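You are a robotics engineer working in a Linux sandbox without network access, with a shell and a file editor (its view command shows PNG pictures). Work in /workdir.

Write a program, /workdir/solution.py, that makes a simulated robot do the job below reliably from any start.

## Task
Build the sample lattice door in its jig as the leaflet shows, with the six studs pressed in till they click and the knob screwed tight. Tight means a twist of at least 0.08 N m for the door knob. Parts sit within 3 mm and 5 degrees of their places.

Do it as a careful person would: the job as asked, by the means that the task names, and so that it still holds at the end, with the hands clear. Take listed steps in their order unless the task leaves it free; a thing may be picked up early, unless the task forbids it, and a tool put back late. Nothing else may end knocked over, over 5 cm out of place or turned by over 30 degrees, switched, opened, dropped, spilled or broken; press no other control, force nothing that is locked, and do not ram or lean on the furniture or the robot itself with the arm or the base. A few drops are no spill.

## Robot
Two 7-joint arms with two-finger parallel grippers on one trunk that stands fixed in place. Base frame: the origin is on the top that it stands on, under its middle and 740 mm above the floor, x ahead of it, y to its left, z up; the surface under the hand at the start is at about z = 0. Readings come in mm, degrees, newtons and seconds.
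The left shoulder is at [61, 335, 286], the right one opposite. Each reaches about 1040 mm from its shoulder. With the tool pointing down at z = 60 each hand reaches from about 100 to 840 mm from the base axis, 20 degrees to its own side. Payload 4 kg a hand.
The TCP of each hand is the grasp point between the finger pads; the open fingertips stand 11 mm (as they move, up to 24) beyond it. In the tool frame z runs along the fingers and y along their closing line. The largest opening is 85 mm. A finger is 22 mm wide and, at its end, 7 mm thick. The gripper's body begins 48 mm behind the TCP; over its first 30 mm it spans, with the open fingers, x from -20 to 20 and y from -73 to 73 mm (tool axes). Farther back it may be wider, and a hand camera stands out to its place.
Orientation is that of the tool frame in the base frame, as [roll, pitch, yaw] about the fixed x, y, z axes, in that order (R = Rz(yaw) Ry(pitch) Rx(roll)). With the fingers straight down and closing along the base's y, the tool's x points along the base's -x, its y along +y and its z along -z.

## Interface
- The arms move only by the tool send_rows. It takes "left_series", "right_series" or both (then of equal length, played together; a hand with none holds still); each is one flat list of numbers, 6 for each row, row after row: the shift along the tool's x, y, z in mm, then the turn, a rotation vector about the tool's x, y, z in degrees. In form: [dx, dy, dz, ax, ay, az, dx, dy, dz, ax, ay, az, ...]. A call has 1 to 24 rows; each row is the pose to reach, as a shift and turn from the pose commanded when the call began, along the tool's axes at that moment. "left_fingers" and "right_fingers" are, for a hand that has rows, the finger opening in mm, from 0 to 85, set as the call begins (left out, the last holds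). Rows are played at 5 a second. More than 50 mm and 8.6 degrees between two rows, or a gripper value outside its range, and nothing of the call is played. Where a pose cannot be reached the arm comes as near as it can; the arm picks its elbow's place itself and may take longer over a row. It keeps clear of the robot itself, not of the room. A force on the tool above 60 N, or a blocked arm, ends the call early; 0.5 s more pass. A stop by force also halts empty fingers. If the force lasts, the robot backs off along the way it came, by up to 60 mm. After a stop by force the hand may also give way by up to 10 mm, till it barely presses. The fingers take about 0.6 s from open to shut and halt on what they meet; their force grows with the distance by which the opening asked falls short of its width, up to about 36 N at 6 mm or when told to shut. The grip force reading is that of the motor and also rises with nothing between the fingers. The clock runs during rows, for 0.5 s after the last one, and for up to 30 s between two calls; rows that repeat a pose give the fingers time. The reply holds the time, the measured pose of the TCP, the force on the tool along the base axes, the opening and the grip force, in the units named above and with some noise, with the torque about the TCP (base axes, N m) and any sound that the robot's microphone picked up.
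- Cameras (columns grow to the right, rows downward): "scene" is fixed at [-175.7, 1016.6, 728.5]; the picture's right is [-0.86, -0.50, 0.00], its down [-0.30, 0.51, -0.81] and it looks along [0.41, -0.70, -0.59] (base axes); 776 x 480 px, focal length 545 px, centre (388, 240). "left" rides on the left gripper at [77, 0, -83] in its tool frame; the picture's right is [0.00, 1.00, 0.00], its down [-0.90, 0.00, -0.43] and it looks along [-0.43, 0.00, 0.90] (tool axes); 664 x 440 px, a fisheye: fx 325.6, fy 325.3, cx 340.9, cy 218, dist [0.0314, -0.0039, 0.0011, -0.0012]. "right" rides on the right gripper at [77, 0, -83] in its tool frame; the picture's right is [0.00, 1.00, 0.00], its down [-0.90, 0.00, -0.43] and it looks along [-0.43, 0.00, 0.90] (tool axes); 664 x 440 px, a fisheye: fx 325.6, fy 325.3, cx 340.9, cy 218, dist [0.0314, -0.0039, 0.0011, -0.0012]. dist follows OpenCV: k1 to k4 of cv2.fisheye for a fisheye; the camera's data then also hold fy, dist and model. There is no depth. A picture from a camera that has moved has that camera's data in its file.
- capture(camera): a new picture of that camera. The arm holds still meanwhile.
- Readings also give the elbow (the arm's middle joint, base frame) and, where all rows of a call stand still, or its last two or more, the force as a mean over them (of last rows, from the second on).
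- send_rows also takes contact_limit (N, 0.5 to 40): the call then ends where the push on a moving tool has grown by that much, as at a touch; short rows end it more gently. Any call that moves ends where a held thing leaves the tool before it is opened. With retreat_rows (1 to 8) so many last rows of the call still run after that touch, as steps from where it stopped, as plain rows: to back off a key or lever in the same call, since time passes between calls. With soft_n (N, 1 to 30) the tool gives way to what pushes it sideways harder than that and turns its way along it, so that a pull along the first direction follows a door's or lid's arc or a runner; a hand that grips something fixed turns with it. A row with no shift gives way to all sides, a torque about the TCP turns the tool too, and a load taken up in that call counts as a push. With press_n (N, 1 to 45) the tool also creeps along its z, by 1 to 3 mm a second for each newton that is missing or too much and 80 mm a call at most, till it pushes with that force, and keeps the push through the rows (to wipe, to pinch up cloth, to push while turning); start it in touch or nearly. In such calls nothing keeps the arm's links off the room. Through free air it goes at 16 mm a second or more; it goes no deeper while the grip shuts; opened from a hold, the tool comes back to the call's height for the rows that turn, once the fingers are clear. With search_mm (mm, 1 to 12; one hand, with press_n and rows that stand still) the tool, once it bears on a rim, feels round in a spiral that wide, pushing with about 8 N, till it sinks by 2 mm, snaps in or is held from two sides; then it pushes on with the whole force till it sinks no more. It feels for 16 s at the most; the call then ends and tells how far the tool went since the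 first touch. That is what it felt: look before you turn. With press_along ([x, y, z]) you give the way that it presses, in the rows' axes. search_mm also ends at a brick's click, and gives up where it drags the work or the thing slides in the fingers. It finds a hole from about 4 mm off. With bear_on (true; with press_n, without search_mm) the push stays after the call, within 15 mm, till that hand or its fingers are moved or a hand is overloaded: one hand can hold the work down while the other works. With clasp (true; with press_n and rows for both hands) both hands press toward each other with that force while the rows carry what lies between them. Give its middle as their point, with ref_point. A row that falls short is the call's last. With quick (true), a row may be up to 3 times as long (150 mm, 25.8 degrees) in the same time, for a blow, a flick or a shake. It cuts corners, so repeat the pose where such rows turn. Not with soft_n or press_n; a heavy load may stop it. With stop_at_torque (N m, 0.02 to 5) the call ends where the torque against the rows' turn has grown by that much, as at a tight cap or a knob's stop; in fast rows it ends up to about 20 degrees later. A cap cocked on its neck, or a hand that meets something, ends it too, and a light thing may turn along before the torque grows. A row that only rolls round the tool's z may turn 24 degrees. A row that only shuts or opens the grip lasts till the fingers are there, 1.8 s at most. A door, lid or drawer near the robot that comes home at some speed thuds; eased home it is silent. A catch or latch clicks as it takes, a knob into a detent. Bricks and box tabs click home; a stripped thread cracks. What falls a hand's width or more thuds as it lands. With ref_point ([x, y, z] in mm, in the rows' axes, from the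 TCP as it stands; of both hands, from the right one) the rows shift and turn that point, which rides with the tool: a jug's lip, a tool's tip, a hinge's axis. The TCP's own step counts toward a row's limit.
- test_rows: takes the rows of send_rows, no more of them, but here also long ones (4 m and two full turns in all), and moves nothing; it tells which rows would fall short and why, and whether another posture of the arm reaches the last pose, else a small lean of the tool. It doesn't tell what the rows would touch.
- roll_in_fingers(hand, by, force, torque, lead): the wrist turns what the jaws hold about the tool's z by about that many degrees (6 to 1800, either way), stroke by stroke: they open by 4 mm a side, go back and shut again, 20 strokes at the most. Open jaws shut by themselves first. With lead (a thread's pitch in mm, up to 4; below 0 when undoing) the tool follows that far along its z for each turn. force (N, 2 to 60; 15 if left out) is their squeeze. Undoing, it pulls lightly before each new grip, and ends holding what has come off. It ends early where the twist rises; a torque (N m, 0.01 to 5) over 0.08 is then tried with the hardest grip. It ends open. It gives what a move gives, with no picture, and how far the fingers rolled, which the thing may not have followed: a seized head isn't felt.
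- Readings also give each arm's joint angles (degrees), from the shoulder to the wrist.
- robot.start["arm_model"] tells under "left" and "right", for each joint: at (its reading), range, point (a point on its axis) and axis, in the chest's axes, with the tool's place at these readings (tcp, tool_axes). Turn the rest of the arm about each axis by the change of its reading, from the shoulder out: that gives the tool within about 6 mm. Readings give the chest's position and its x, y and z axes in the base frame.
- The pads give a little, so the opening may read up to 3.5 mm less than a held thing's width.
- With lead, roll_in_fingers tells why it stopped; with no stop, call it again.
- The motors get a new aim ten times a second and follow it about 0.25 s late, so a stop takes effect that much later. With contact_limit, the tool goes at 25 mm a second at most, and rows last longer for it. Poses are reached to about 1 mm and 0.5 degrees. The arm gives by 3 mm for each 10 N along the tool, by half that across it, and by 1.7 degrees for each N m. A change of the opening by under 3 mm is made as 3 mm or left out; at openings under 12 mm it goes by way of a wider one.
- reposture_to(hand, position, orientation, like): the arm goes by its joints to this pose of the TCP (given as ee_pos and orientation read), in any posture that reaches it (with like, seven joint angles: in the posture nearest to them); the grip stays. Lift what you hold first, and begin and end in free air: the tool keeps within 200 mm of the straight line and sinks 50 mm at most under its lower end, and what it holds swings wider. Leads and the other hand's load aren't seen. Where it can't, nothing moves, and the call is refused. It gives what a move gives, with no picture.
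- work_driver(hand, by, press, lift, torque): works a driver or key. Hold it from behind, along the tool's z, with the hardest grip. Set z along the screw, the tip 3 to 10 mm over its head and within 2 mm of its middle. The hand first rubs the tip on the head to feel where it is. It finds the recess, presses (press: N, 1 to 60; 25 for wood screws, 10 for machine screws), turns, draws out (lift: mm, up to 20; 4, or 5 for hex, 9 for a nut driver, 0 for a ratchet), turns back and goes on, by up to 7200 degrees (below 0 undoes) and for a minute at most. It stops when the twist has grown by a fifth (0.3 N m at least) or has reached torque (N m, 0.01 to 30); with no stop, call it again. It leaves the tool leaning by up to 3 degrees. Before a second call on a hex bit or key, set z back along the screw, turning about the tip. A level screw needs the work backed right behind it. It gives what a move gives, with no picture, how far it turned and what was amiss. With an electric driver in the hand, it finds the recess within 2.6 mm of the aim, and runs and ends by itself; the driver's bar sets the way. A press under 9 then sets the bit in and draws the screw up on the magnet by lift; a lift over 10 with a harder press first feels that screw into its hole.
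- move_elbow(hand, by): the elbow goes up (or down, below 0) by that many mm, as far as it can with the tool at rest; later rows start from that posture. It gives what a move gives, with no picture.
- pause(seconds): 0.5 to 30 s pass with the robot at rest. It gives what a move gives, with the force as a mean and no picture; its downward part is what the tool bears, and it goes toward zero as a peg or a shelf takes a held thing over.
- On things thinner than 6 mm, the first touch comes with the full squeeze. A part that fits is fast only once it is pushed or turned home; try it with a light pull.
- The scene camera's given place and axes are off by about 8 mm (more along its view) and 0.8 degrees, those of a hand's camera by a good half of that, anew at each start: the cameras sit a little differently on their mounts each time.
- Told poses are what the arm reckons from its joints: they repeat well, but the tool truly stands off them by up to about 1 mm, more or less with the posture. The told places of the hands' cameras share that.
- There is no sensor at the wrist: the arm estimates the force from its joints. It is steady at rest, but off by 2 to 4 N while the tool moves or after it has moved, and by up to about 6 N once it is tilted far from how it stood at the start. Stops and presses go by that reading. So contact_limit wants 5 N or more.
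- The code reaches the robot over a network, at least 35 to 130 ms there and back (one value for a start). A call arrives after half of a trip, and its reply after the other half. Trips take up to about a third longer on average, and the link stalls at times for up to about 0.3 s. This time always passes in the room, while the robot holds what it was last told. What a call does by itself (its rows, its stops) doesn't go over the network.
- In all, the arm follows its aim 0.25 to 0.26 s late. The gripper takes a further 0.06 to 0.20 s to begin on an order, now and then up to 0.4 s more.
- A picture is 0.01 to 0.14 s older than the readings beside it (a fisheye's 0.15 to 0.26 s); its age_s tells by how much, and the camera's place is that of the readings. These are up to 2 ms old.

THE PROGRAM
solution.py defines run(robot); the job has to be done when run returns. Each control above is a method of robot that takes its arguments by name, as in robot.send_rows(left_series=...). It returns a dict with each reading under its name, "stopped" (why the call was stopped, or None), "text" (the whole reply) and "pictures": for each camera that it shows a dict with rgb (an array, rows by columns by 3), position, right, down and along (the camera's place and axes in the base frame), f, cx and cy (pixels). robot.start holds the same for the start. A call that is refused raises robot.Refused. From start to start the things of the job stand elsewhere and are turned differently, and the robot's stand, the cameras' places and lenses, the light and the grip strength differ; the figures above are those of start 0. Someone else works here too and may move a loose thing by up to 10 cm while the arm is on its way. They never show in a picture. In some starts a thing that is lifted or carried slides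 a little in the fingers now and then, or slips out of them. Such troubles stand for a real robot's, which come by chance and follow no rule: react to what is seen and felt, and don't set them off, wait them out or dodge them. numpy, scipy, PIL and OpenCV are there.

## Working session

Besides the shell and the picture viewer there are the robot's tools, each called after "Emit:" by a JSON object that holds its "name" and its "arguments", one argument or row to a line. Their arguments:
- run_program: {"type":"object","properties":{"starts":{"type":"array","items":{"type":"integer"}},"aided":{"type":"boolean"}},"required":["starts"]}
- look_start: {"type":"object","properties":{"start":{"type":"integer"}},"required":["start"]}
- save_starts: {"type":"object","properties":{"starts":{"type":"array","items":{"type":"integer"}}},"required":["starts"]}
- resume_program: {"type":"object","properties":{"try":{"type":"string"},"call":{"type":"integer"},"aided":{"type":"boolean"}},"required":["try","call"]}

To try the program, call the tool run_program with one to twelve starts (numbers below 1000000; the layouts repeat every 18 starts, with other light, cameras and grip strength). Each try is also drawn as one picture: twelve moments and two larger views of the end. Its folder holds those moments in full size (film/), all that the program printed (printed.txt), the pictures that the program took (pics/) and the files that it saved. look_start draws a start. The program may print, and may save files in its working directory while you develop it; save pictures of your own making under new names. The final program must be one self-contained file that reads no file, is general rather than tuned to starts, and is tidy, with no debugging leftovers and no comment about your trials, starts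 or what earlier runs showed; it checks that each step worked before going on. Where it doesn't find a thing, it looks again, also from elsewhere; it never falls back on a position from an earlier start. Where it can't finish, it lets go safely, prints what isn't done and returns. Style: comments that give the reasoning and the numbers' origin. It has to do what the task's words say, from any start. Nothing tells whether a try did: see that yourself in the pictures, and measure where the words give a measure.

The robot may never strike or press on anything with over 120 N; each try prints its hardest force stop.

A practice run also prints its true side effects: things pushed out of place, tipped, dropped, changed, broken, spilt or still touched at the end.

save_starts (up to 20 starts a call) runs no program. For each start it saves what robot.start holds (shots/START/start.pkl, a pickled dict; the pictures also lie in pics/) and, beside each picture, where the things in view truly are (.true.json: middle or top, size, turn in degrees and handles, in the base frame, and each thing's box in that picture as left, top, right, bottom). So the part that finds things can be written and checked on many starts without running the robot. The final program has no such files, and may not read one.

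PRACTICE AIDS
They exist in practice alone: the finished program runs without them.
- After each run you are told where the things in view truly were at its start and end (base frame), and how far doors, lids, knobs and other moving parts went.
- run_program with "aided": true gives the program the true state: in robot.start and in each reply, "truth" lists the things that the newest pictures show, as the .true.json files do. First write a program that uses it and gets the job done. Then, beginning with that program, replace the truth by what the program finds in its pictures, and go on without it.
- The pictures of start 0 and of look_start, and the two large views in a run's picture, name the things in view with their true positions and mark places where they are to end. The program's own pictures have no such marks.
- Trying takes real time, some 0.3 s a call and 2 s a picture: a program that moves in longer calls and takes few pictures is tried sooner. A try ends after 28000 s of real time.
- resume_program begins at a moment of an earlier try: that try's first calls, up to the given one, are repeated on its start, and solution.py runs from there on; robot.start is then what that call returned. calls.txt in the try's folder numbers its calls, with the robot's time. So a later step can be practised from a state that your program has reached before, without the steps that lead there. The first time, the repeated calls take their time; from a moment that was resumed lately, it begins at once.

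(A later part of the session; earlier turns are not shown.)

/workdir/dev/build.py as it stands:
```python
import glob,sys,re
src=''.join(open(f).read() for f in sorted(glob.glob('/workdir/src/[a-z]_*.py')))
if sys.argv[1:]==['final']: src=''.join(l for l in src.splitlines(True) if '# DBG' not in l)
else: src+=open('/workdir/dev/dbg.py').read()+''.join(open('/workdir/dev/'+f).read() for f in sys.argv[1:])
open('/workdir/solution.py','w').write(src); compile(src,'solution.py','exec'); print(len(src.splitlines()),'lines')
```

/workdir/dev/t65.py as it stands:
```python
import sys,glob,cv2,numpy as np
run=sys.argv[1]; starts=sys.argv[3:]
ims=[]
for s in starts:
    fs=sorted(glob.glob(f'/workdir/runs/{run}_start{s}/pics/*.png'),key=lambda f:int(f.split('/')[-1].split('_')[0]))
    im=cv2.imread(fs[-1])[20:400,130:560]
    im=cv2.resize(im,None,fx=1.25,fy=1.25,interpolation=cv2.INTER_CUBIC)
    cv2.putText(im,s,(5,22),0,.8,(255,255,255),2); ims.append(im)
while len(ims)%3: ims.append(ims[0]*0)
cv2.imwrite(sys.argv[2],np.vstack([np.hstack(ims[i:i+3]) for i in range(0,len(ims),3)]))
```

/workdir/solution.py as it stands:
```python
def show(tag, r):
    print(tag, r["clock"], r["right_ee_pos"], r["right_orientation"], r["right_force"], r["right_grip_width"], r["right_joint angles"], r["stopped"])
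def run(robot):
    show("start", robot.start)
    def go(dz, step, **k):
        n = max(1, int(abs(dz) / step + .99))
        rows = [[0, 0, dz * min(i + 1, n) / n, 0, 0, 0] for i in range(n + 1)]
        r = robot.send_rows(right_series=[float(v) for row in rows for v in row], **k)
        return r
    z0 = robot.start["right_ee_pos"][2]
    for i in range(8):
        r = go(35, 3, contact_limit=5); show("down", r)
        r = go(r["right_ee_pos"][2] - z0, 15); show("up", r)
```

View /workdir/pics/p.png

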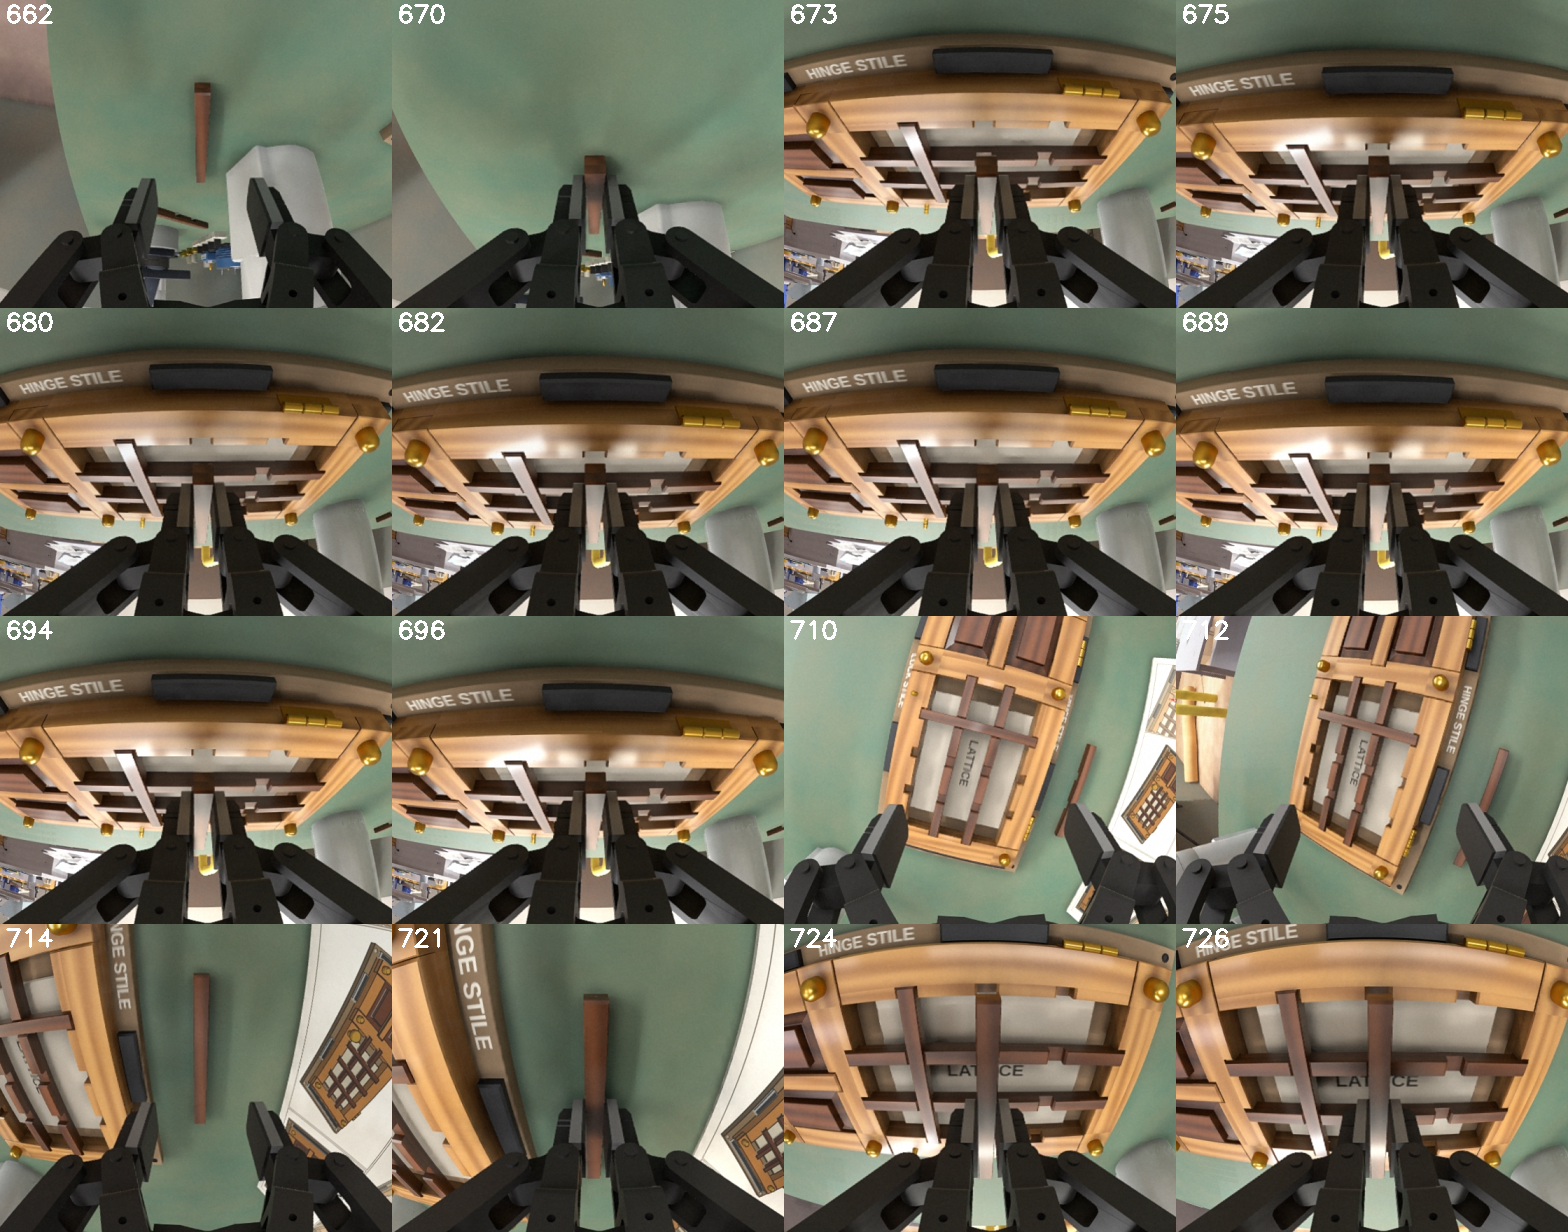

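View /workdir/pics/q.png

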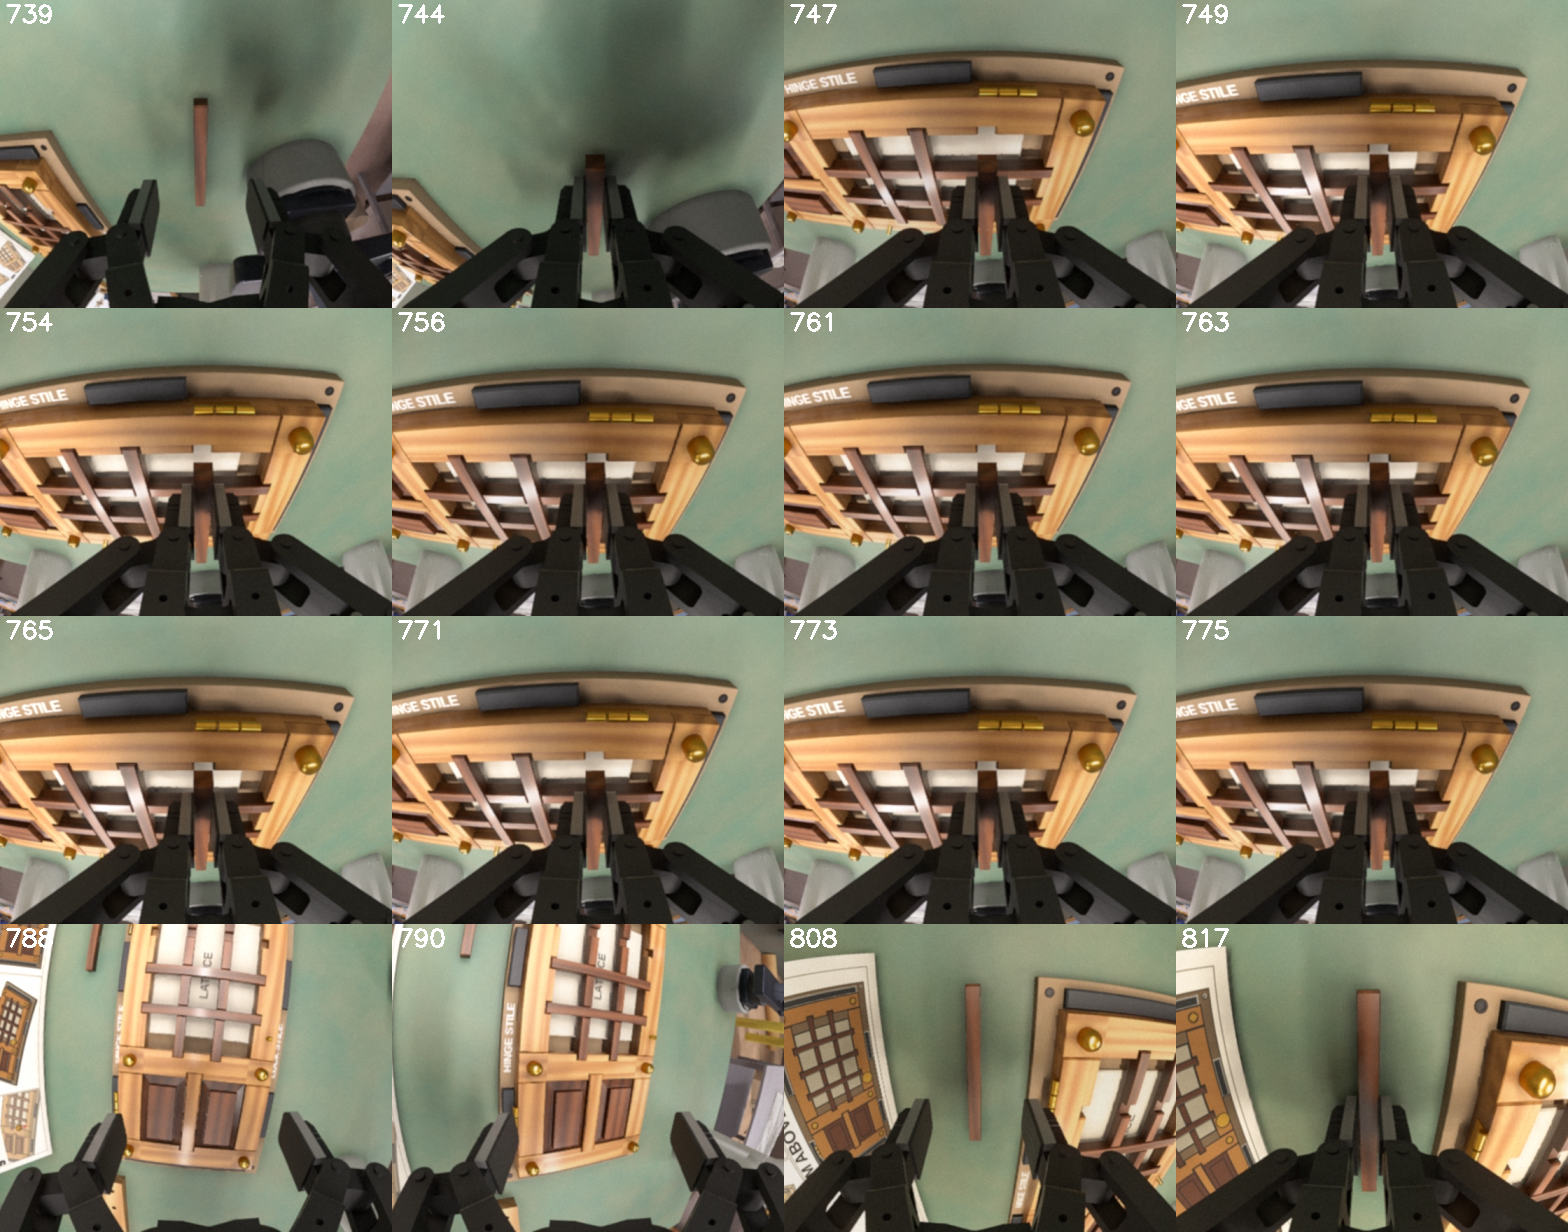

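```bash
cd /workdir && python3 dev/build.py final && diff solution.py /tmp/final_025.py; rm -rf runs/023_*/pics runs/024_*/film; df -h /workdir | tail -1
```

```text
2607 lines
1115,1121d1114
<     def feel_down(self, goal, shift, within):
<         """Go down toward the goal till something is felt, which is expected within that height over it."""
<         self.move(goal, shift, contact_limit=5)
<         # The force reading wanders by 4 N or so on the way, so a stop that comes early is put to a firmer test.
<         if "force on the tool changed" in str(self.stopped) and self.pose[2, 3] > goal[2, 3] + within:
<             self.move(goal, shift, contact_limit=8)
< 
2092c2085
<         arm.feel_down(raised(plan.place, -2), 3, 2 + 4)
---
>         arm.move(raised(plan.place, -2), 3, contact_limit=5)
2104c2097
<         plan.arm.feel_down(raised(plan.arm.aim, -200), 4, 0)
---
>         plan.arm.move(raised(plan.arm.aim, -200), 4, contact_limit=5)
2215c2208
<                 arm.feel_down(raised(pose, -7), 3, 7 + 4)
---
>                 arm.move(raised(pose, -7), 3, contact_limit=5)
/dev/vda        252G  3.2G   79G   4% /
```

Emit:
{"name": "run_program", "arguments": {
  "starts": [60,61,62,63,64,65,66,67,68,69,70,71],
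  "aided": false
}}

```text
start 60: the program ran to its end; ended at 1860 s after 817 calls; force stops 0; side effects: none; picture: runs/027_start60/film.png
truly, at the start (base frame, mm): hinge stile middle [437.0, 460.0, 11.0], turned -90.0 degrees; lock stile middle [408.0, 87.0, 16.0], turned -89.0 degrees; kick rail middle [218.0, 749.0, 10.0], turned -105.0 degrees; lock rail middle [114.0, 614.0, 10.0], turned -63.0 degrees; head rail middle [261.0, 501.0, 10.0], turned -91.0 degrees; muntin middle [452.0, 718.0, 6.0], turned 66.0 degrees; raised panel middle [203.0, -75.0, 9.0], turned 8.0 degrees; long lattice bar middle [345.0, -49.0, 6.0], turned -89.0 degrees; raised panel middle [109.0, -74.0, 9.0], turned 86.0 degrees; long lattice bar middle [372.0, -55.0, 6.0], turned -90.0 degrees; short lattice bar middle [259.0, 40.0, 6.0], turned -98.0 degrees; short lattice bar middle [232.0, 0.0, 6.0], turned -90.0 degrees; short lattice bar middle [127.0, 165.0, 6.0], turned -170.0 degrees; door stud middle [495.0, 638.0, 7.0], turned -137.0 degrees; door stud middle [521.0, 515.0, 7.0], turned 39.0 degrees; door stud middle [250.0, 646.0, 7.0], turned -65.0 degrees
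truly, at the end (base frame, mm): hinge stile middle [348.0, 270.0, 23.0], turned -90.0 degrees; lock stile middle [204.0, 270.0, 28.0], turned -90.0 degrees; kick rail middle [275.0, 424.0, 22.0], turned -90.0 degrees; lock rail middle [275.0, 318.0, 22.0], turned -90.0 degrees; head rail middle [275.0, 114.0, 22.0], turned -90.0 degrees; muntin middle [275.0, 370.0, 28.0], turned 90.0 degrees; raised panel middle [308.0, 371.0, 31.0], turned -90.0 degrees; long lattice bar middle [295.0, 215.0, 28.0], turned -90.0 degrees; raised panel middle [243.0, 371.0, 31.0], turned -90.0 degrees; long lattice bar middle [255.0, 215.0, 28.0], turned -90.0 degrees; short lattice bar middle [275.0, 258.0, 28.0], turned -90.0 degrees; short lattice bar middle [275.0, 215.0, 28.0], turned -90.0 degrees; short lattice bar middle [275.0, 172.0, 28.0], turned -90.0 degrees; door stud middle [346.0, 315.0, 30.0], turned 60.0 degrees; door stud middle [204.0, 114.0, 30.0], turned 25.0 degrees; door stud middle [204.0, 426.0, 30.0], turned 37.0 degrees
Trying again: there is no way for the long bar
The door is built.

start 61: the program ran to its end; ended at 1583 s after 754 calls; force stops 0; side effects: none; picture: runs/027_start61/film.png
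truly, at the start (base frame, mm): hinge stile middle [480.0, 333.0, 11.0], turned -91.0 degrees; lock stile middle [476.0, -104.0, 16.0], turned -89.0 degrees; kick rail middle [296.0, 474.0, 10.0], turned -88.0 degrees; lock rail middle [305.0, 422.0, 10.0], turned -90.0 degrees; head rail middle [278.0, 364.0, 10.0], turned -92.0 degrees; muntin middle [345.0, 540.0, 6.0], turned 11.0 degrees; raised panel middle [342.0, -244.0, 9.0], turned 169.0 degrees; long lattice bar middle [193.0, 100.0, 6.0], turned 91.0 degrees; raised panel middle [272.0, -409.0, 9.0], turned 156.0 degrees; long lattice bar middle [418.0, -304.0, 6.0], turned -86.0 degrees; short lattice bar middle [352.0, -152.0, 6.0], turned 115.0 degrees; short lattice bar middle [178.0, -265.0, 6.0], turned 77.0 degrees; short lattice bar middle [138.0, -102.0, 6.0], turned -142.0 degrees; door stud middle [144.0, 530.0, 7.0], turned -64.0 degrees; door stud middle [326.0, 592.0, 7.0], turned 166.0 degrees; door stud middle [491.0, 579.0, 7.0], turned -47.0 degrees
truly, at the end (base frame, mm): hinge stile middle [399.0, 120.0, 23.0], turned -90.0 degrees; lock stile middle [254.0, 120.0, 28.0], turned -90.0 degrees; kick rail middle [325.0, 274.0, 22.0], turned -90.0 degrees; lock rail middle [325.0, 168.0, 22.0], turned -90.0 degrees; head rail middle [325.0, -36.0, 22.0], turned -90.0 degrees; muntin middle [325.0, 221.0, 28.0], turned -90.0 degrees; raised panel middle [358.0, 221.0, 31.0], turned 90.0 degrees; long lattice bar middle [305.0, 65.0, 28.0], turned 90.0 degrees; raised panel middle [293.0, 221.0, 31.0], turned 90.0 degrees; long lattice bar middle [345.0, 65.0, 28.0], turned -90.0 degrees; short lattice bar middle [325.0, 108.0, 28.0], turned 90.0 degrees; short lattice bar middle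 [325.0, 22.0, 28.0], turned 90.0 degrees; short lattice bar middle [325.0, 65.0, 28.0], turned -90.0 degrees; door stud middle [254.0, 165.0, 30.0], turned -65.0 degrees; door stud middle [396.0, 276.0, 30.0], turned 115.0 degrees; door stud middle [254.0, 276.0, 30.0], turned 37.0 degrees
Trying again: the hinge stile does not sit in its place
The door is built.

start 62: the program ran to its end; ended at 1524 s after 722 calls; force stops 0; side effects: none; picture: runs/027_start62/film.png
truly, at the start (base frame, mm): hinge stile middle [502.0, 100.0, 11.0], turned -90.0 degrees; lock stile middle [489.0, -323.0, 16.0], turned 95.0 degrees; kick rail middle [305.0, 278.0, 10.0], turned -90.0 degrees; lock rail middle [305.0, 223.0, 10.0], turned -90.0 degrees; head rail middle [90.0, 171.0, 10.0], turned 168.0 degrees; muntin middle [176.0, 369.0, 6.0], turned 116.0 degrees; raised panel middle [203.0, -445.0, 9.0], turned 4.0 degrees; long lattice bar middle [390.0, -426.0, 6.0], turned -96.0 degrees; raised panel middle [244.0, -570.0, 9.0], turned -79.0 degrees; long lattice bar middle [210.0, -276.0, 6.0], turned -179.0 degrees; short lattice bar middle [242.0, -336.0, 6.0], turned -111.0 degrees; short lattice bar middle [428.0, -362.0, 6.0], turned 1.0 degrees; short lattice bar middle [246.0, -389.0, 6.0], turned -88.0 degrees; door stud middle [332.0, 159.0, 7.0], turned 168.0 degrees; door stud middle [343.0, 414.0, 7.0], turned -30.0 degrees; door stud middle [591.0, 281.0, 7.0], turned 48.0 degrees
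truly, at the end (base frame, mm): hinge stile middle [398.0, -80.0, 23.0], turned -90.0 degrees; lock stile middle [254.0, -80.0, 28.0], turned -90.0 degrees; kick rail middle [325.0, 74.0, 22.0], turned -90.0 degrees; lock rail middle [325.0, -32.0, 22.0], turned -90.0 degrees; head rail middle [325.0, -236.0, 22.0], turned -90.0 degrees; muntin middle [325.0, 21.0, 28.0], turned 90.0 degrees; raised panel middle [293.0, 21.0, 31.0], turned 90.0 degrees; long lattice bar middle [305.0, -135.0, 28.0], turned -90.0 degrees; raised panel middle [358.0, 21.0, 31.0], turned -90.0 degrees; long lattice bar middle [345.0, -135.0, 28.0], turned -90.0 degrees; short lattice bar middle [325.0, -178.0, 28.0], turned -90.0 degrees; short lattice bar middle [325.0, -92.0, 28.0], turned 90.0 degrees; short lattice bar middle [325.0, -135.0, 28.0], turned -90.0 degrees; door stud middle [396.0, -35.0, 30.0], turned 60.0 degrees; door stud middle [396.0, 76.0, 30.0], turned 42.0 degrees; door stud middle [254.0, -236.0, 30.0], turned 8.0 degrees
Trying again: the hinge stile does not go into its place
Trying again: the right arm was stopped: stopped in row 5 (right hand): the held thing left the tool; the commanded pose is now the measured one
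The door is built.

start 63: the program ran to its end; ended at 1671 s after 764 calls; force stops 0; side effects: none; picture: runs/027_start63/film.png
truly, at the start (base frame, mm): hinge stile middle [542.0, 593.0, 11.0], turned -98.0 degrees; lock stile middle [427.0, -71.0, 16.0], turned -90.0 degrees; kick rail middle [75.0, 506.0, 10.0], turned -16.0 degrees; lock rail middle [260.0, 474.0, 10.0], turned -86.0 degrees; head rail middle [226.0, 400.0, 10.0], turned -92.0 degrees; muntin middle [195.0, 592.0, 6.0], turned -106.0 degrees; raised panel middle [227.0, -238.0, 9.0], turned -21.0 degrees; long lattice bar middle [313.0, -185.0, 6.0], turned -85.0 degrees; raised panel middle [193.0, -367.0, 9.0], turned -178.0 degrees; long lattice bar middle [374.0, -196.0, 6.0], turned -97.0 degrees; short lattice bar middle [129.0, 89.0, 6.0], turned 180.0 degrees; short lattice bar middle [197.0, -114.0, 6.0], turned 46.0 degrees; short lattice bar middle [125.0, -18.0, 6.0], turned -103.0 degrees; door stud middle [421.0, 662.0, 7.0], turned -62.0 degrees; door stud middle [439.0, 488.0, 7.0], turned -124.0 degrees; door stud middle [442.0, 288.0, 7.0], turned -152.0 degrees
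truly, at the end (base frame, mm): hinge stile middle [348.0, 170.0, 23.0], turned -90.0 degrees; lock stile middle [204.0, 170.0, 28.0], turned -90.0 degrees; kick rail middle [275.0, 323.0, 22.0], turned -90.0 degrees; lock rail middle [275.0, 218.0, 22.0], turned -90.0 degrees; head rail middle [275.0, 14.0, 22.0], turned -90.0 degrees; muntin middle [275.0, 270.0, 28.0], turned 90.0 degrees; raised panel middle [307.0, 271.0, 31.0], turned -90.0 degrees; long lattice bar middle [295.0, 115.0, 28.0], turned -90.0 degrees; raised panel middle [242.0, 270.0, 31.0], turned 90.0 degrees; long lattice bar middle [255.0, 114.0, 28.0], turned -90.0 degrees; short lattice bar middle [275.0, 158.0, 28.0], turned 90.0 degrees; short lattice bar middle [275.0, 71.0, 28.0], turned 90.0 degrees; short lattice bar middle [275.0, 115.0, 28.0], turned -90.0 degrees; door stud middle [346.0, 326.0, 30.0], turned 44.0 degrees; door stud middle [346.0, 215.0, 30.0], turned 56.0 degrees; door stud middle [204.0, 326.0, 30.0], turned 137.0 degrees
Trying again: there is no way for the short bar
The door is built.

start 64: the program ran to its end; ended at 1440 s after 699 calls; force stops 0; side effects: none; picture: runs/027_start64/film.png
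truly, at the start (base frame, mm): hinge stile middle [498.0, 709.0, 11.0], turned -88.0 degrees; lock stile middle [489.0, 351.0, 16.0], turned -85.0 degrees; kick rail middle [297.0, 883.0, 10.0], turned -85.0 degrees; lock rail middle [308.0, 823.0, 10.0], turned -88.0 degrees; head rail middle [305.0, 760.0, 10.0], turned -90.0 degrees; muntin middle [227.0, 974.0, 6.0], turned -35.0 degrees; raised panel middle [310.0, 114.0, 9.0], turned -168.0 degrees; long lattice bar middle [385.0, 168.0, 6.0], turned -91.0 degrees; raised panel middle [96.0, 164.0, 9.0], turned -52.0 degrees; long lattice bar middle [424.0, 164.0, 6.0], turned -95.0 degrees; short lattice bar middle [170.0, 334.0, 6.0], turned 35.0 degrees; short lattice bar middle [271.0, 210.0, 6.0], turned -108.0 degrees; short lattice bar middle [221.0, 8.0, 6.0], turned -76.0 degrees; door stud middle [412.0, 989.0, 7.0], turned -164.0 degrees; door stud middle [142.0, 727.0, 7.0], turned 46.0 degrees; door stud middle [435.0, 706.0, 7.0], turned -106.0 degrees
truly, at the end (base frame, mm): hinge stile middle [399.0, 520.0, 23.0], turned -90.0 degrees; lock stile middle [254.0, 520.0, 28.0], turned -90.0 degrees; kick rail middle [325.0, 674.0, 22.0], turned -90.0 degrees; lock rail middle [325.0, 568.0, 22.0], turned -90.0 degrees; head rail middle [325.0, 364.0, 22.0], turned -90.0 degrees; muntin middle [325.0, 621.0, 28.0], turned -90.0 degrees; raised panel middle [358.0, 621.0, 31.0], turned -90.0 degrees; long lattice bar middle [345.0, 465.0, 28.0], turned -90.0 degrees; raised panel middle [293.0, 621.0, 31.0], turned -90.0 degrees; long lattice bar middle [305.0, 465.0, 28.0], turned -90.0 degrees; short lattice bar middle [325.0, 421.0, 28.0], turned 90.0 degrees; short lattice bar middle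 [325.0, 465.0, 28.0], turned -90.0 degrees; short lattice bar middle [325.0, 508.0, 28.0], turned -90.0 degrees; door stud middle [254.0, 364.0, 30.0], turned 83.0 degrees; door stud middle [254.0, 565.0, 30.0], turned 38.0 degrees; door stud middle [254.0, 676.0, 30.0], turned 165.0 degrees
The door is built.

start 65: the program ran to its end; ended at 1481 s after 686 calls; force stops 0; side effects: none; picture: runs/027_start65/film.png
truly, at the start (base frame, mm): hinge stile middle [492.0, 439.0, 11.0], turned -89.0 degrees; lock stile middle [471.0, 46.0, 16.0], turned -90.0 degrees; kick rail middle [288.0, 589.0, 10.0], turned -90.0 degrees; lock rail middle [216.0, 510.0, 10.0], turned -89.0 degrees; head rail middle [305.0, 460.0, 10.0], turned -90.0 degrees; muntin middle [331.0, 681.0, 6.0], turned -84.0 degrees; raised panel middle [311.0, -109.0, 9.0], turned -59.0 degrees; long lattice bar middle [385.0, -80.0, 6.0], turned -88.0 degrees; raised panel middle [118.0, -183.0, 9.0], turned 43.0 degrees; long lattice bar middle [424.0, -80.0, 6.0], turned -93.0 degrees; short lattice bar middle [234.0, -1.0, 6.0], turned -112.0 degrees; short lattice bar middle [309.0, -244.0, 6.0], turned 8.0 degrees; short lattice bar middle [220.0, -155.0, 6.0], turned 7.0 degrees; door stud middle [129.0, 655.0, 7.0], turned 143.0 degrees; door stud middle [189.0, 688.0, 7.0], turned -46.0 degrees; door stud middle [256.0, 423.0, 7.0], turned 164.0 degrees
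truly, at the end (base frame, mm): hinge stile middle [398.0, 220.0, 23.0], turned -90.0 degrees; lock stile middle [254.0, 220.0, 28.0], turned -90.0 degrees; kick rail middle [325.0, 374.0, 22.0], turned -90.0 degrees; lock rail middle [325.0, 268.0, 22.0], turned -90.0 degrees; head rail middle [325.0, 64.0, 22.0], turned -90.0 degrees; muntin middle [325.0, 320.0, 28.0], turned -90.0 degrees; raised panel middle [358.0, 321.0, 31.0], turned -90.0 degrees; long lattice bar middle [305.0, 165.0, 28.0], turned -90.0 degrees; raised panel middle [292.0, 320.0, 31.0], turned 90.0 degrees; long lattice bar middle [345.0, 165.0, 28.0], turned -90.0 degrees; short lattice bar middle [325.0, 208.0, 28.0], turned -90.0 degrees; short lattice bar middle [325.0, 122.0, 28.0], turned 90.0 degrees; short lattice bar middle [325.0, 165.0, 28.0], turned 90.0 degrees; door stud middle [396.0, 64.0, 30.0], turned -114.0 degrees; door stud middle [396.0, 265.0, 30.0], turned -136.0 degrees; door stud middle [396.0, 376.0, 30.0], turned 76.0 degrees
The door is built.

start 66: the program ran to its end; ended at 1498 s after 704 calls; force stops 0; side effects: none; picture: runs/027_start66/film.png
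truly, at the start (base frame, mm): hinge stile middle [486.0, 442.0, 11.0], turned -87.0 degrees; lock stile middle [499.0, 27.0, 16.0], turned -89.0 degrees; kick rail middle [285.0, 591.0, 10.0], turned -93.0 degrees; lock rail middle [278.0, 524.0, 10.0], turned -80.0 degrees; head rail middle [305.0, 460.0, 10.0], turned -90.0 degrees; muntin middle [560.0, 497.0, 6.0], turned -103.0 degrees; raised panel middle [163.0, -125.0, 9.0], turned -32.0 degrees; long lattice bar middle [379.0, -97.0, 6.0], turned -92.0 degrees; raised panel middle [256.0, -298.0, 9.0], turned -153.0 degrees; long lattice bar middle [437.0, -73.0, 6.0], turned 94.0 degrees; short lattice bar middle [120.0, 100.0, 6.0], turned 86.0 degrees; short lattice bar middle [190.0, -32.0, 6.0], turned -118.0 degrees; short lattice bar middle [577.0, -190.0, 6.0], turned 138.0 degrees; door stud middle [621.0, 642.0, 7.0], turned 15.0 degrees; door stud middle [265.0, 714.0, 7.0], turned -122.0 degrees; door stud middle [122.0, 575.0, 7.0], turned 56.0 degrees
truly, at the end (base frame, mm): hinge stile middle [398.0, 220.0, 23.0], turned -90.0 degrees; lock stile middle [254.0, 220.0, 28.0], turned -90.0 degrees; kick rail middle [325.0, 374.0, 22.0], turned -90.0 degrees; lock rail middle [325.0, 268.0, 22.0], turned -90.0 degrees; head rail middle [325.0, 64.0, 22.0], turned -90.0 degrees; muntin middle [325.0, 321.0, 28.0], turned -90.0 degrees; raised panel middle [357.0, 320.0, 31.0], turned -90.0 degrees; long lattice bar middle [345.0, 165.0, 28.0], turned -90.0 degrees; raised panel middle [292.0, 321.0, 31.0], turned -90.0 degrees; long lattice bar middle [305.0, 165.0, 28.0], turned 90.0 degrees; short lattice bar middle [325.0, 208.0, 28.0], turned 90.0 degrees; short lattice bar middle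 [325.0, 121.0, 28.0], turned -90.0 degrees; short lattice bar middle [325.0, 165.0, 28.0], turned 90.0 degrees; door stud middle [396.0, 376.0, 30.0], turned 104.0 degrees; door stud middle [254.0, 265.0, 30.0], turned -38.0 degrees; door stud middle [254.0, 64.0, 30.0], turned -47.0 degrees
Trying again: the fingers met something on their way down to the head rail
Trying again: there is no way for the stud
Trying again: no arm can take a knob to its place
The door is built.

start 67: the program ran to its end; ended at 1571 s after 703 calls; force stops 0; side effects: none; picture: runs/027_start67/film.png
truly, at the start (base frame, mm): hinge stile middle [476.0, 530.0, 11.0], turned 91.0 degrees; lock stile middle [481.0, 31.0, 16.0], turned -89.0 degrees; kick rail middle [362.0, 651.0, 10.0], turned 2.0 degrees; lock rail middle [305.0, 522.0, 10.0], turned -90.0 degrees; head rail middle [291.0, 443.0, 11.0], turned -73.0 degrees; muntin middle [83.0, 479.0, 6.0], turned 71.0 degrees; raised panel middle [327.0, -270.0, 9.0], turned 87.0 degrees; long lattice bar middle [376.0, -87.0, 6.0], turned -91.0 degrees; raised panel middle [121.0, -235.0, 9.0], turned -157.0 degrees; long lattice bar middle [589.0, -165.0, 6.0], turned -109.0 degrees; short lattice bar middle [276.0, -53.0, 6.0], turned -81.0 degrees; short lattice bar middle [138.0, 105.0, 6.0], turned 10.0 degrees; short lattice bar middle [267.0, -152.0, 6.0], turned 174.0 degrees; door stud middle [577.0, 684.0, 7.0], turned -173.0 degrees; door stud middle [565.0, 556.0, 7.0], turned -2.0 degrees; door stud middle [253.0, 697.0, 7.0], turned -113.0 degrees
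truly, at the end (base frame, mm): hinge stile middle [399.0, 220.0, 23.0], turned -90.0 degrees; lock stile middle [254.0, 220.0, 28.0], turned -90.0 degrees; kick rail middle [325.0, 373.0, 22.0], turned -90.0 degrees; lock rail middle [325.0, 267.0, 22.0], turned -90.0 degrees; head rail middle [325.0, 64.0, 22.0], turned -90.0 degrees; muntin middle [325.0, 320.0, 28.0], turned 90.0 degrees; raised panel middle [358.0, 321.0, 31.0], turned 90.0 degrees; long lattice bar middle [345.0, 164.0, 28.0], turned -90.0 degrees; raised panel middle [293.0, 321.0, 31.0], turned -90.0 degrees; long lattice bar middle [305.0, 164.0, 28.0], turned -90.0 degrees; short lattice bar middle [325.0, 164.0, 28.0], turned -90.0 degrees; short lattice bar middle [325.0, 208.0, 28.0], turned 90.0 degrees; short lattice bar middle [325.0, 121.0, 28.0], turned 90.0 degrees; door stud middle [254.0, 376.0, 30.0], turned 85.0 degrees; door stud middle [396.0, 265.0, 30.0], turned -123.0 degrees; door stud middle [396.0, 376.0, 30.0], turned 132.0 degrees
The door is built.

start 68: the program ran to its end; ended at 1535 s after 731 calls; force stops 0; side effects: none; picture: runs/027_start68/film.png
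truly, at the start (base frame, mm): hinge stile middle [487.0, 96.0, 11.0], turned -89.0 degrees; lock stile middle [496.0, -277.0, 16.0], turned -90.0 degrees; kick rail middle [240.0, 297.0, 10.0], turned -76.0 degrees; lock rail middle [305.0, 223.0, 10.0], turned -90.0 degrees; head rail middle [261.0, 158.0, 10.0], turned 91.0 degrees; muntin middle [408.0, 406.0, 6.0], turned 13.0 degrees; raised panel middle [324.0, -619.0, 9.0], turned -15.0 degrees; long lattice bar middle [433.0, -552.0, 6.0], turned 174.0 degrees; raised panel middle [148.0, -540.0, 9.0], turned 132.0 degrees; long lattice bar middle [434.0, -262.0, 6.0], turned 90.0 degrees; short lattice bar middle [354.0, -445.0, 6.0], turned -17.0 degrees; short lattice bar middle [126.0, -71.0, 6.0], turned 113.0 degrees; short lattice bar middle [184.0, -240.0, 6.0], turned 172.0 degrees; door stud middle [198.0, 415.0, 7.0], turned 26.0 degrees; door stud middle [520.0, 301.0, 7.0], turned 162.0 degrees; door stud middle [326.0, 358.0, 7.0], turned 4.0 degrees
truly, at the end (base frame, mm): hinge stile middle [398.0, -80.0, 23.0], turned -90.0 degrees; lock stile middle [254.0, -80.0, 28.0], turned -90.0 degrees; kick rail middle [325.0, 74.0, 22.0], turned -90.0 degrees; lock rail middle [325.0, -32.0, 22.0], turned -90.0 degrees; head rail middle [325.0, -236.0, 22.0], turned -90.0 degrees; muntin middle [325.0, 20.0, 28.0], turned 90.0 degrees; raised panel middle [358.0, 20.0, 31.0], turned -90.0 degrees; long lattice bar middle [305.0, -135.0, 28.0], turned 90.0 degrees; raised panel middle [293.0, 20.0, 31.0], turned 90.0 degrees; long lattice bar middle [345.0, -135.0, 28.0], turned 90.0 degrees; short lattice bar middle [325.0, -135.0, 28.0], turned -90.0 degrees; short lattice bar middle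 [325.0, -92.0, 28.0], turned 90.0 degrees; short lattice bar middle [325.0, -178.0, 28.0], turned 90.0 degrees; door stud middle [396.0, 76.0, 30.0], turned 45.0 degrees; door stud middle [396.0, -236.0, 30.0], turned 48.0 degrees; door stud middle [254.0, -236.0, 30.0], turned 97.0 degrees
Trying again: the fingers did not close on the kick rail as they should
Trying again: the stud has tipped in the fingers
The door is built.

start 69: the program ran to its end; ended at 1795 s after 847 calls; force stops 0; side effects: none; picture: runs/027_start69/film.png
truly, at the start (base frame, mm): hinge stile middle [479.0, 754.0, 11.0], turned 89.0 degrees; lock stile middle [468.0, 252.0, 16.0], turned -87.0 degrees; kick rail middle [299.0, 790.0, 10.0], turned -93.0 degrees; lock rail middle [281.0, 716.0, 10.0], turned -97.0 degrees; head rail middle [305.0, 660.0, 10.0], turned -90.0 degrees; muntin middle [217.0, 865.0, 6.0], turned 5.0 degrees; raised panel middle [351.0, 23.0, 9.0], turned 163.0 degrees; long lattice bar middle [212.0, 150.0, 6.0], turned -177.0 degrees; raised panel middle [130.0, -73.0, 9.0], turned -149.0 degrees; long lattice bar middle [422.0, 95.0, 6.0], turned -90.0 degrees; short lattice bar middle [201.0, 213.0, 6.0], turned -105.0 degrees; short lattice bar middle [54.0, 138.0, 6.0], turned -22.0 degrees; short lattice bar middle [288.0, 96.0, 6.0], turned -94.0 degrees; door stud middle [365.0, 889.0, 7.0], turned 150.0 degrees; door stud middle [247.0, 622.0, 7.0], turned 168.0 degrees; door stud middle [532.0, 782.0, 7.0], turned 125.0 degrees
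truly, at the end (base frame, mm): hinge stile middle [398.0, 420.0, 23.0], turned -90.0 degrees; lock stile middle [254.0, 420.0, 28.0], turned -90.0 degrees; kick rail middle [325.0, 573.0, 22.0], turned -90.0 degrees; lock rail middle [325.0, 467.0, 22.0], turned -90.0 degrees; head rail middle [325.0, 264.0, 22.0], turned -90.0 degrees; muntin middle [325.0, 520.0, 28.0], turned 90.0 degrees; raised panel middle [358.0, 521.0, 31.0], turned 90.0 degrees; long lattice bar middle [345.0, 365.0, 28.0], turned -90.0 degrees; raised panel middle [293.0, 520.0, 31.0], turned -90.0 degrees; long lattice bar middle [305.0, 364.0, 28.0], turned -90.0 degrees; short lattice bar middle [325.0, 365.0, 28.0], turned -90.0 degrees; short lattice bar middle [325.0, 321.0, 28.0], turned -90.0 degrees; short lattice bar middle [325.0, 408.0, 28.0], turned -90.0 degrees; door stud middle [396.0, 465.0, 30.0], turned 127.0 degrees; door stud middle [396.0, 264.0, 30.0], turned -79.0 degrees; door stud middle [254.0, 576.0, 30.0], turned 144.0 degrees
Trying again: the left arm was stopped: stopped in row 18 (left hand): the held thing left the tool; the commanded pose is now the measured one
Trying again: the right arm was stopped: stopped in row 11 (right hand): the held thing left the tool; the commanded pose is now the measured one
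The door is built.

start 70: the program ran to its end; ended at 1552 s after 748 calls; force stops 0; side effects: none; picture: runs/027_start70/film.png
truly, at the start (base frame, mm): hinge stile middle [487.0, 210.0, 11.0], turned -90.0 degrees; lock stile middle [485.0, -151.0, 16.0], turned -88.0 degrees; kick rail middle [444.0, 509.0, 10.0], turned 86.0 degrees; lock rail middle [308.0, 319.0, 10.0], turned -84.0 degrees; head rail middle [305.0, 260.0, 10.0], turned -90.0 degrees; muntin middle [170.0, 313.0, 6.0], turned -100.0 degrees; raised panel middle [297.0, -349.0, 9.0], turned 4.0 degrees; long lattice bar middle [370.0, -286.0, 6.0], turned -90.0 degrees; raised panel middle [337.0, -461.0, 9.0], turned -71.0 degrees; long lattice bar middle [504.0, -409.0, 6.0], turned -43.0 degrees; short lattice bar middle [146.0, -86.0, 6.0], turned -35.0 degrees; short lattice bar middle [183.0, -215.0, 6.0], turned -90.0 degrees; short lattice bar middle [252.0, -253.0, 6.0], turned 84.0 degrees; door stud middle [137.0, 228.0, 7.0], turned 39.0 degrees; door stud middle [304.0, 225.0, 7.0], turned 30.0 degrees; door stud middle [441.0, 152.0, 7.0], turned 156.0 degrees
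truly, at the end (base frame, mm): hinge stile middle [398.0, 20.0, 23.0], turned -90.0 degrees; lock stile middle [254.0, 20.0, 28.0], turned -90.0 degrees; kick rail middle [325.0, 174.0, 22.0], turned -90.0 degrees; lock rail middle [325.0, 68.0, 22.0], turned -90.0 degrees; head rail middle [325.0, -136.0, 22.0], turned -90.0 degrees; muntin middle [325.0, 121.0, 28.0], turned -90.0 degrees; raised panel middle [357.0, 121.0, 31.0], turned 90.0 degrees; long lattice bar middle [345.0, -36.0, 28.0], turned -90.0 degrees; raised panel middle [293.0, 121.0, 31.0], turned -90.0 degrees; long lattice bar middle [305.0, -36.0, 28.0], turned -90.0 degrees; short lattice bar middle [325.0, 8.0, 28.0], turned -90.0 degrees; short lattice bar middle [325.0, -79.0, 28.0], turned -90.0 degrees; short lattice bar middle [325.0, -36.0, 28.0], turned 90.0 degrees; door stud middle [254.0, 65.0, 30.0], turned -55.0 degrees; door stud middle [396.0, 176.0, 30.0], turned 112.0 degrees; door stud middle [254.0, 176.0, 30.0], turned 105.0 degrees
The door is built.

start 71: the program ran to its end; ended at 1422 s after 678 calls; force stops 0; side effects: none; picture: runs/027_start71/film.png
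truly, at the start (base frame, mm): hinge stile middle [487.0, 60.0, 11.0], turned -90.0 degrees; lock stile middle [482.0, -310.0, 16.0], turned -92.0 degrees; kick rail middle [257.0, 238.0, 10.0], turned -90.0 degrees; lock rail middle [292.0, 181.0, 10.0], turned -95.0 degrees; head rail middle [289.0, 111.0, 10.0], turned -89.0 degrees; muntin middle [226.0, 319.0, 6.0], turned 131.0 degrees; raised panel middle [155.0, -481.0, 9.0], turned 32.0 degrees; long lattice bar middle [389.0, -460.0, 6.0], turned -90.0 degrees; raised panel middle [554.0, -543.0, 9.0], turned 67.0 degrees; long lattice bar middle [379.0, -645.0, 6.0], turned 3.0 degrees; short lattice bar middle [217.0, -558.0, 6.0], turned 103.0 degrees; short lattice bar middle [226.0, -396.0, 6.0], turned 89.0 degrees; short lattice bar middle [327.0, -451.0, 6.0], turned 2.0 degrees; door stud middle [527.0, 270.0, 7.0], turned 37.0 degrees; door stud middle [379.0, 300.0, 7.0], turned -114.0 degrees; door stud middle [644.0, 314.0, 7.0], turned -50.0 degrees
truly, at the end (base frame, mm): hinge stile middle [398.0, -130.0, 23.0], turned -90.0 degrees; lock stile middle [254.0, -130.0, 28.0], turned -90.0 degrees; kick rail middle [325.0, 24.0, 22.0], turned -90.0 degrees; lock rail middle [325.0, -82.0, 22.0], turned -90.0 degrees; head rail middle [325.0, -286.0, 22.0], turned -90.0 degrees; muntin middle [325.0, -29.0, 28.0], turned 90.0 degrees; raised panel middle [293.0, -29.0, 31.0], turned 90.0 degrees; long lattice bar middle [305.0, -185.0, 28.0], turned -90.0 degrees; raised panel middle [358.0, -29.0, 31.0], turned 90.0 degrees; long lattice bar middle [345.0, -185.0, 28.0], turned 90.0 degrees; short lattice bar middle [325.0, -185.0, 28.0], turned 90.0 degrees; short lattice bar middle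 [325.0, -228.0, 28.0], turned 90.0 degrees; short lattice bar middle [325.0, -142.0, 28.0], turned 90.0 degrees; door stud middle [396.0, -286.0, 30.0], turned 144.0 degrees; door stud middle [254.0, 26.0, 30.0], turned 29.0 degrees; door stud middle [254.0, -286.0, 30.0], turned 54.0 degrees
The door is built.
```

```bash
cd /workdir && sed -i 's/fs\[-1\])\[20:400,130:560\]/fs[-2])[0:400,100:580]/; s/fx=1.25,fy=1.25/fx=1.1,fy=1.1/' dev/t65.py && python3 dev/t65.py 027 pics/p.png 60 61 62 63 64 65; python3 dev/t65.py 027 pics/q.png 66 67 68 69 70 71
```

```text
(no output)
```

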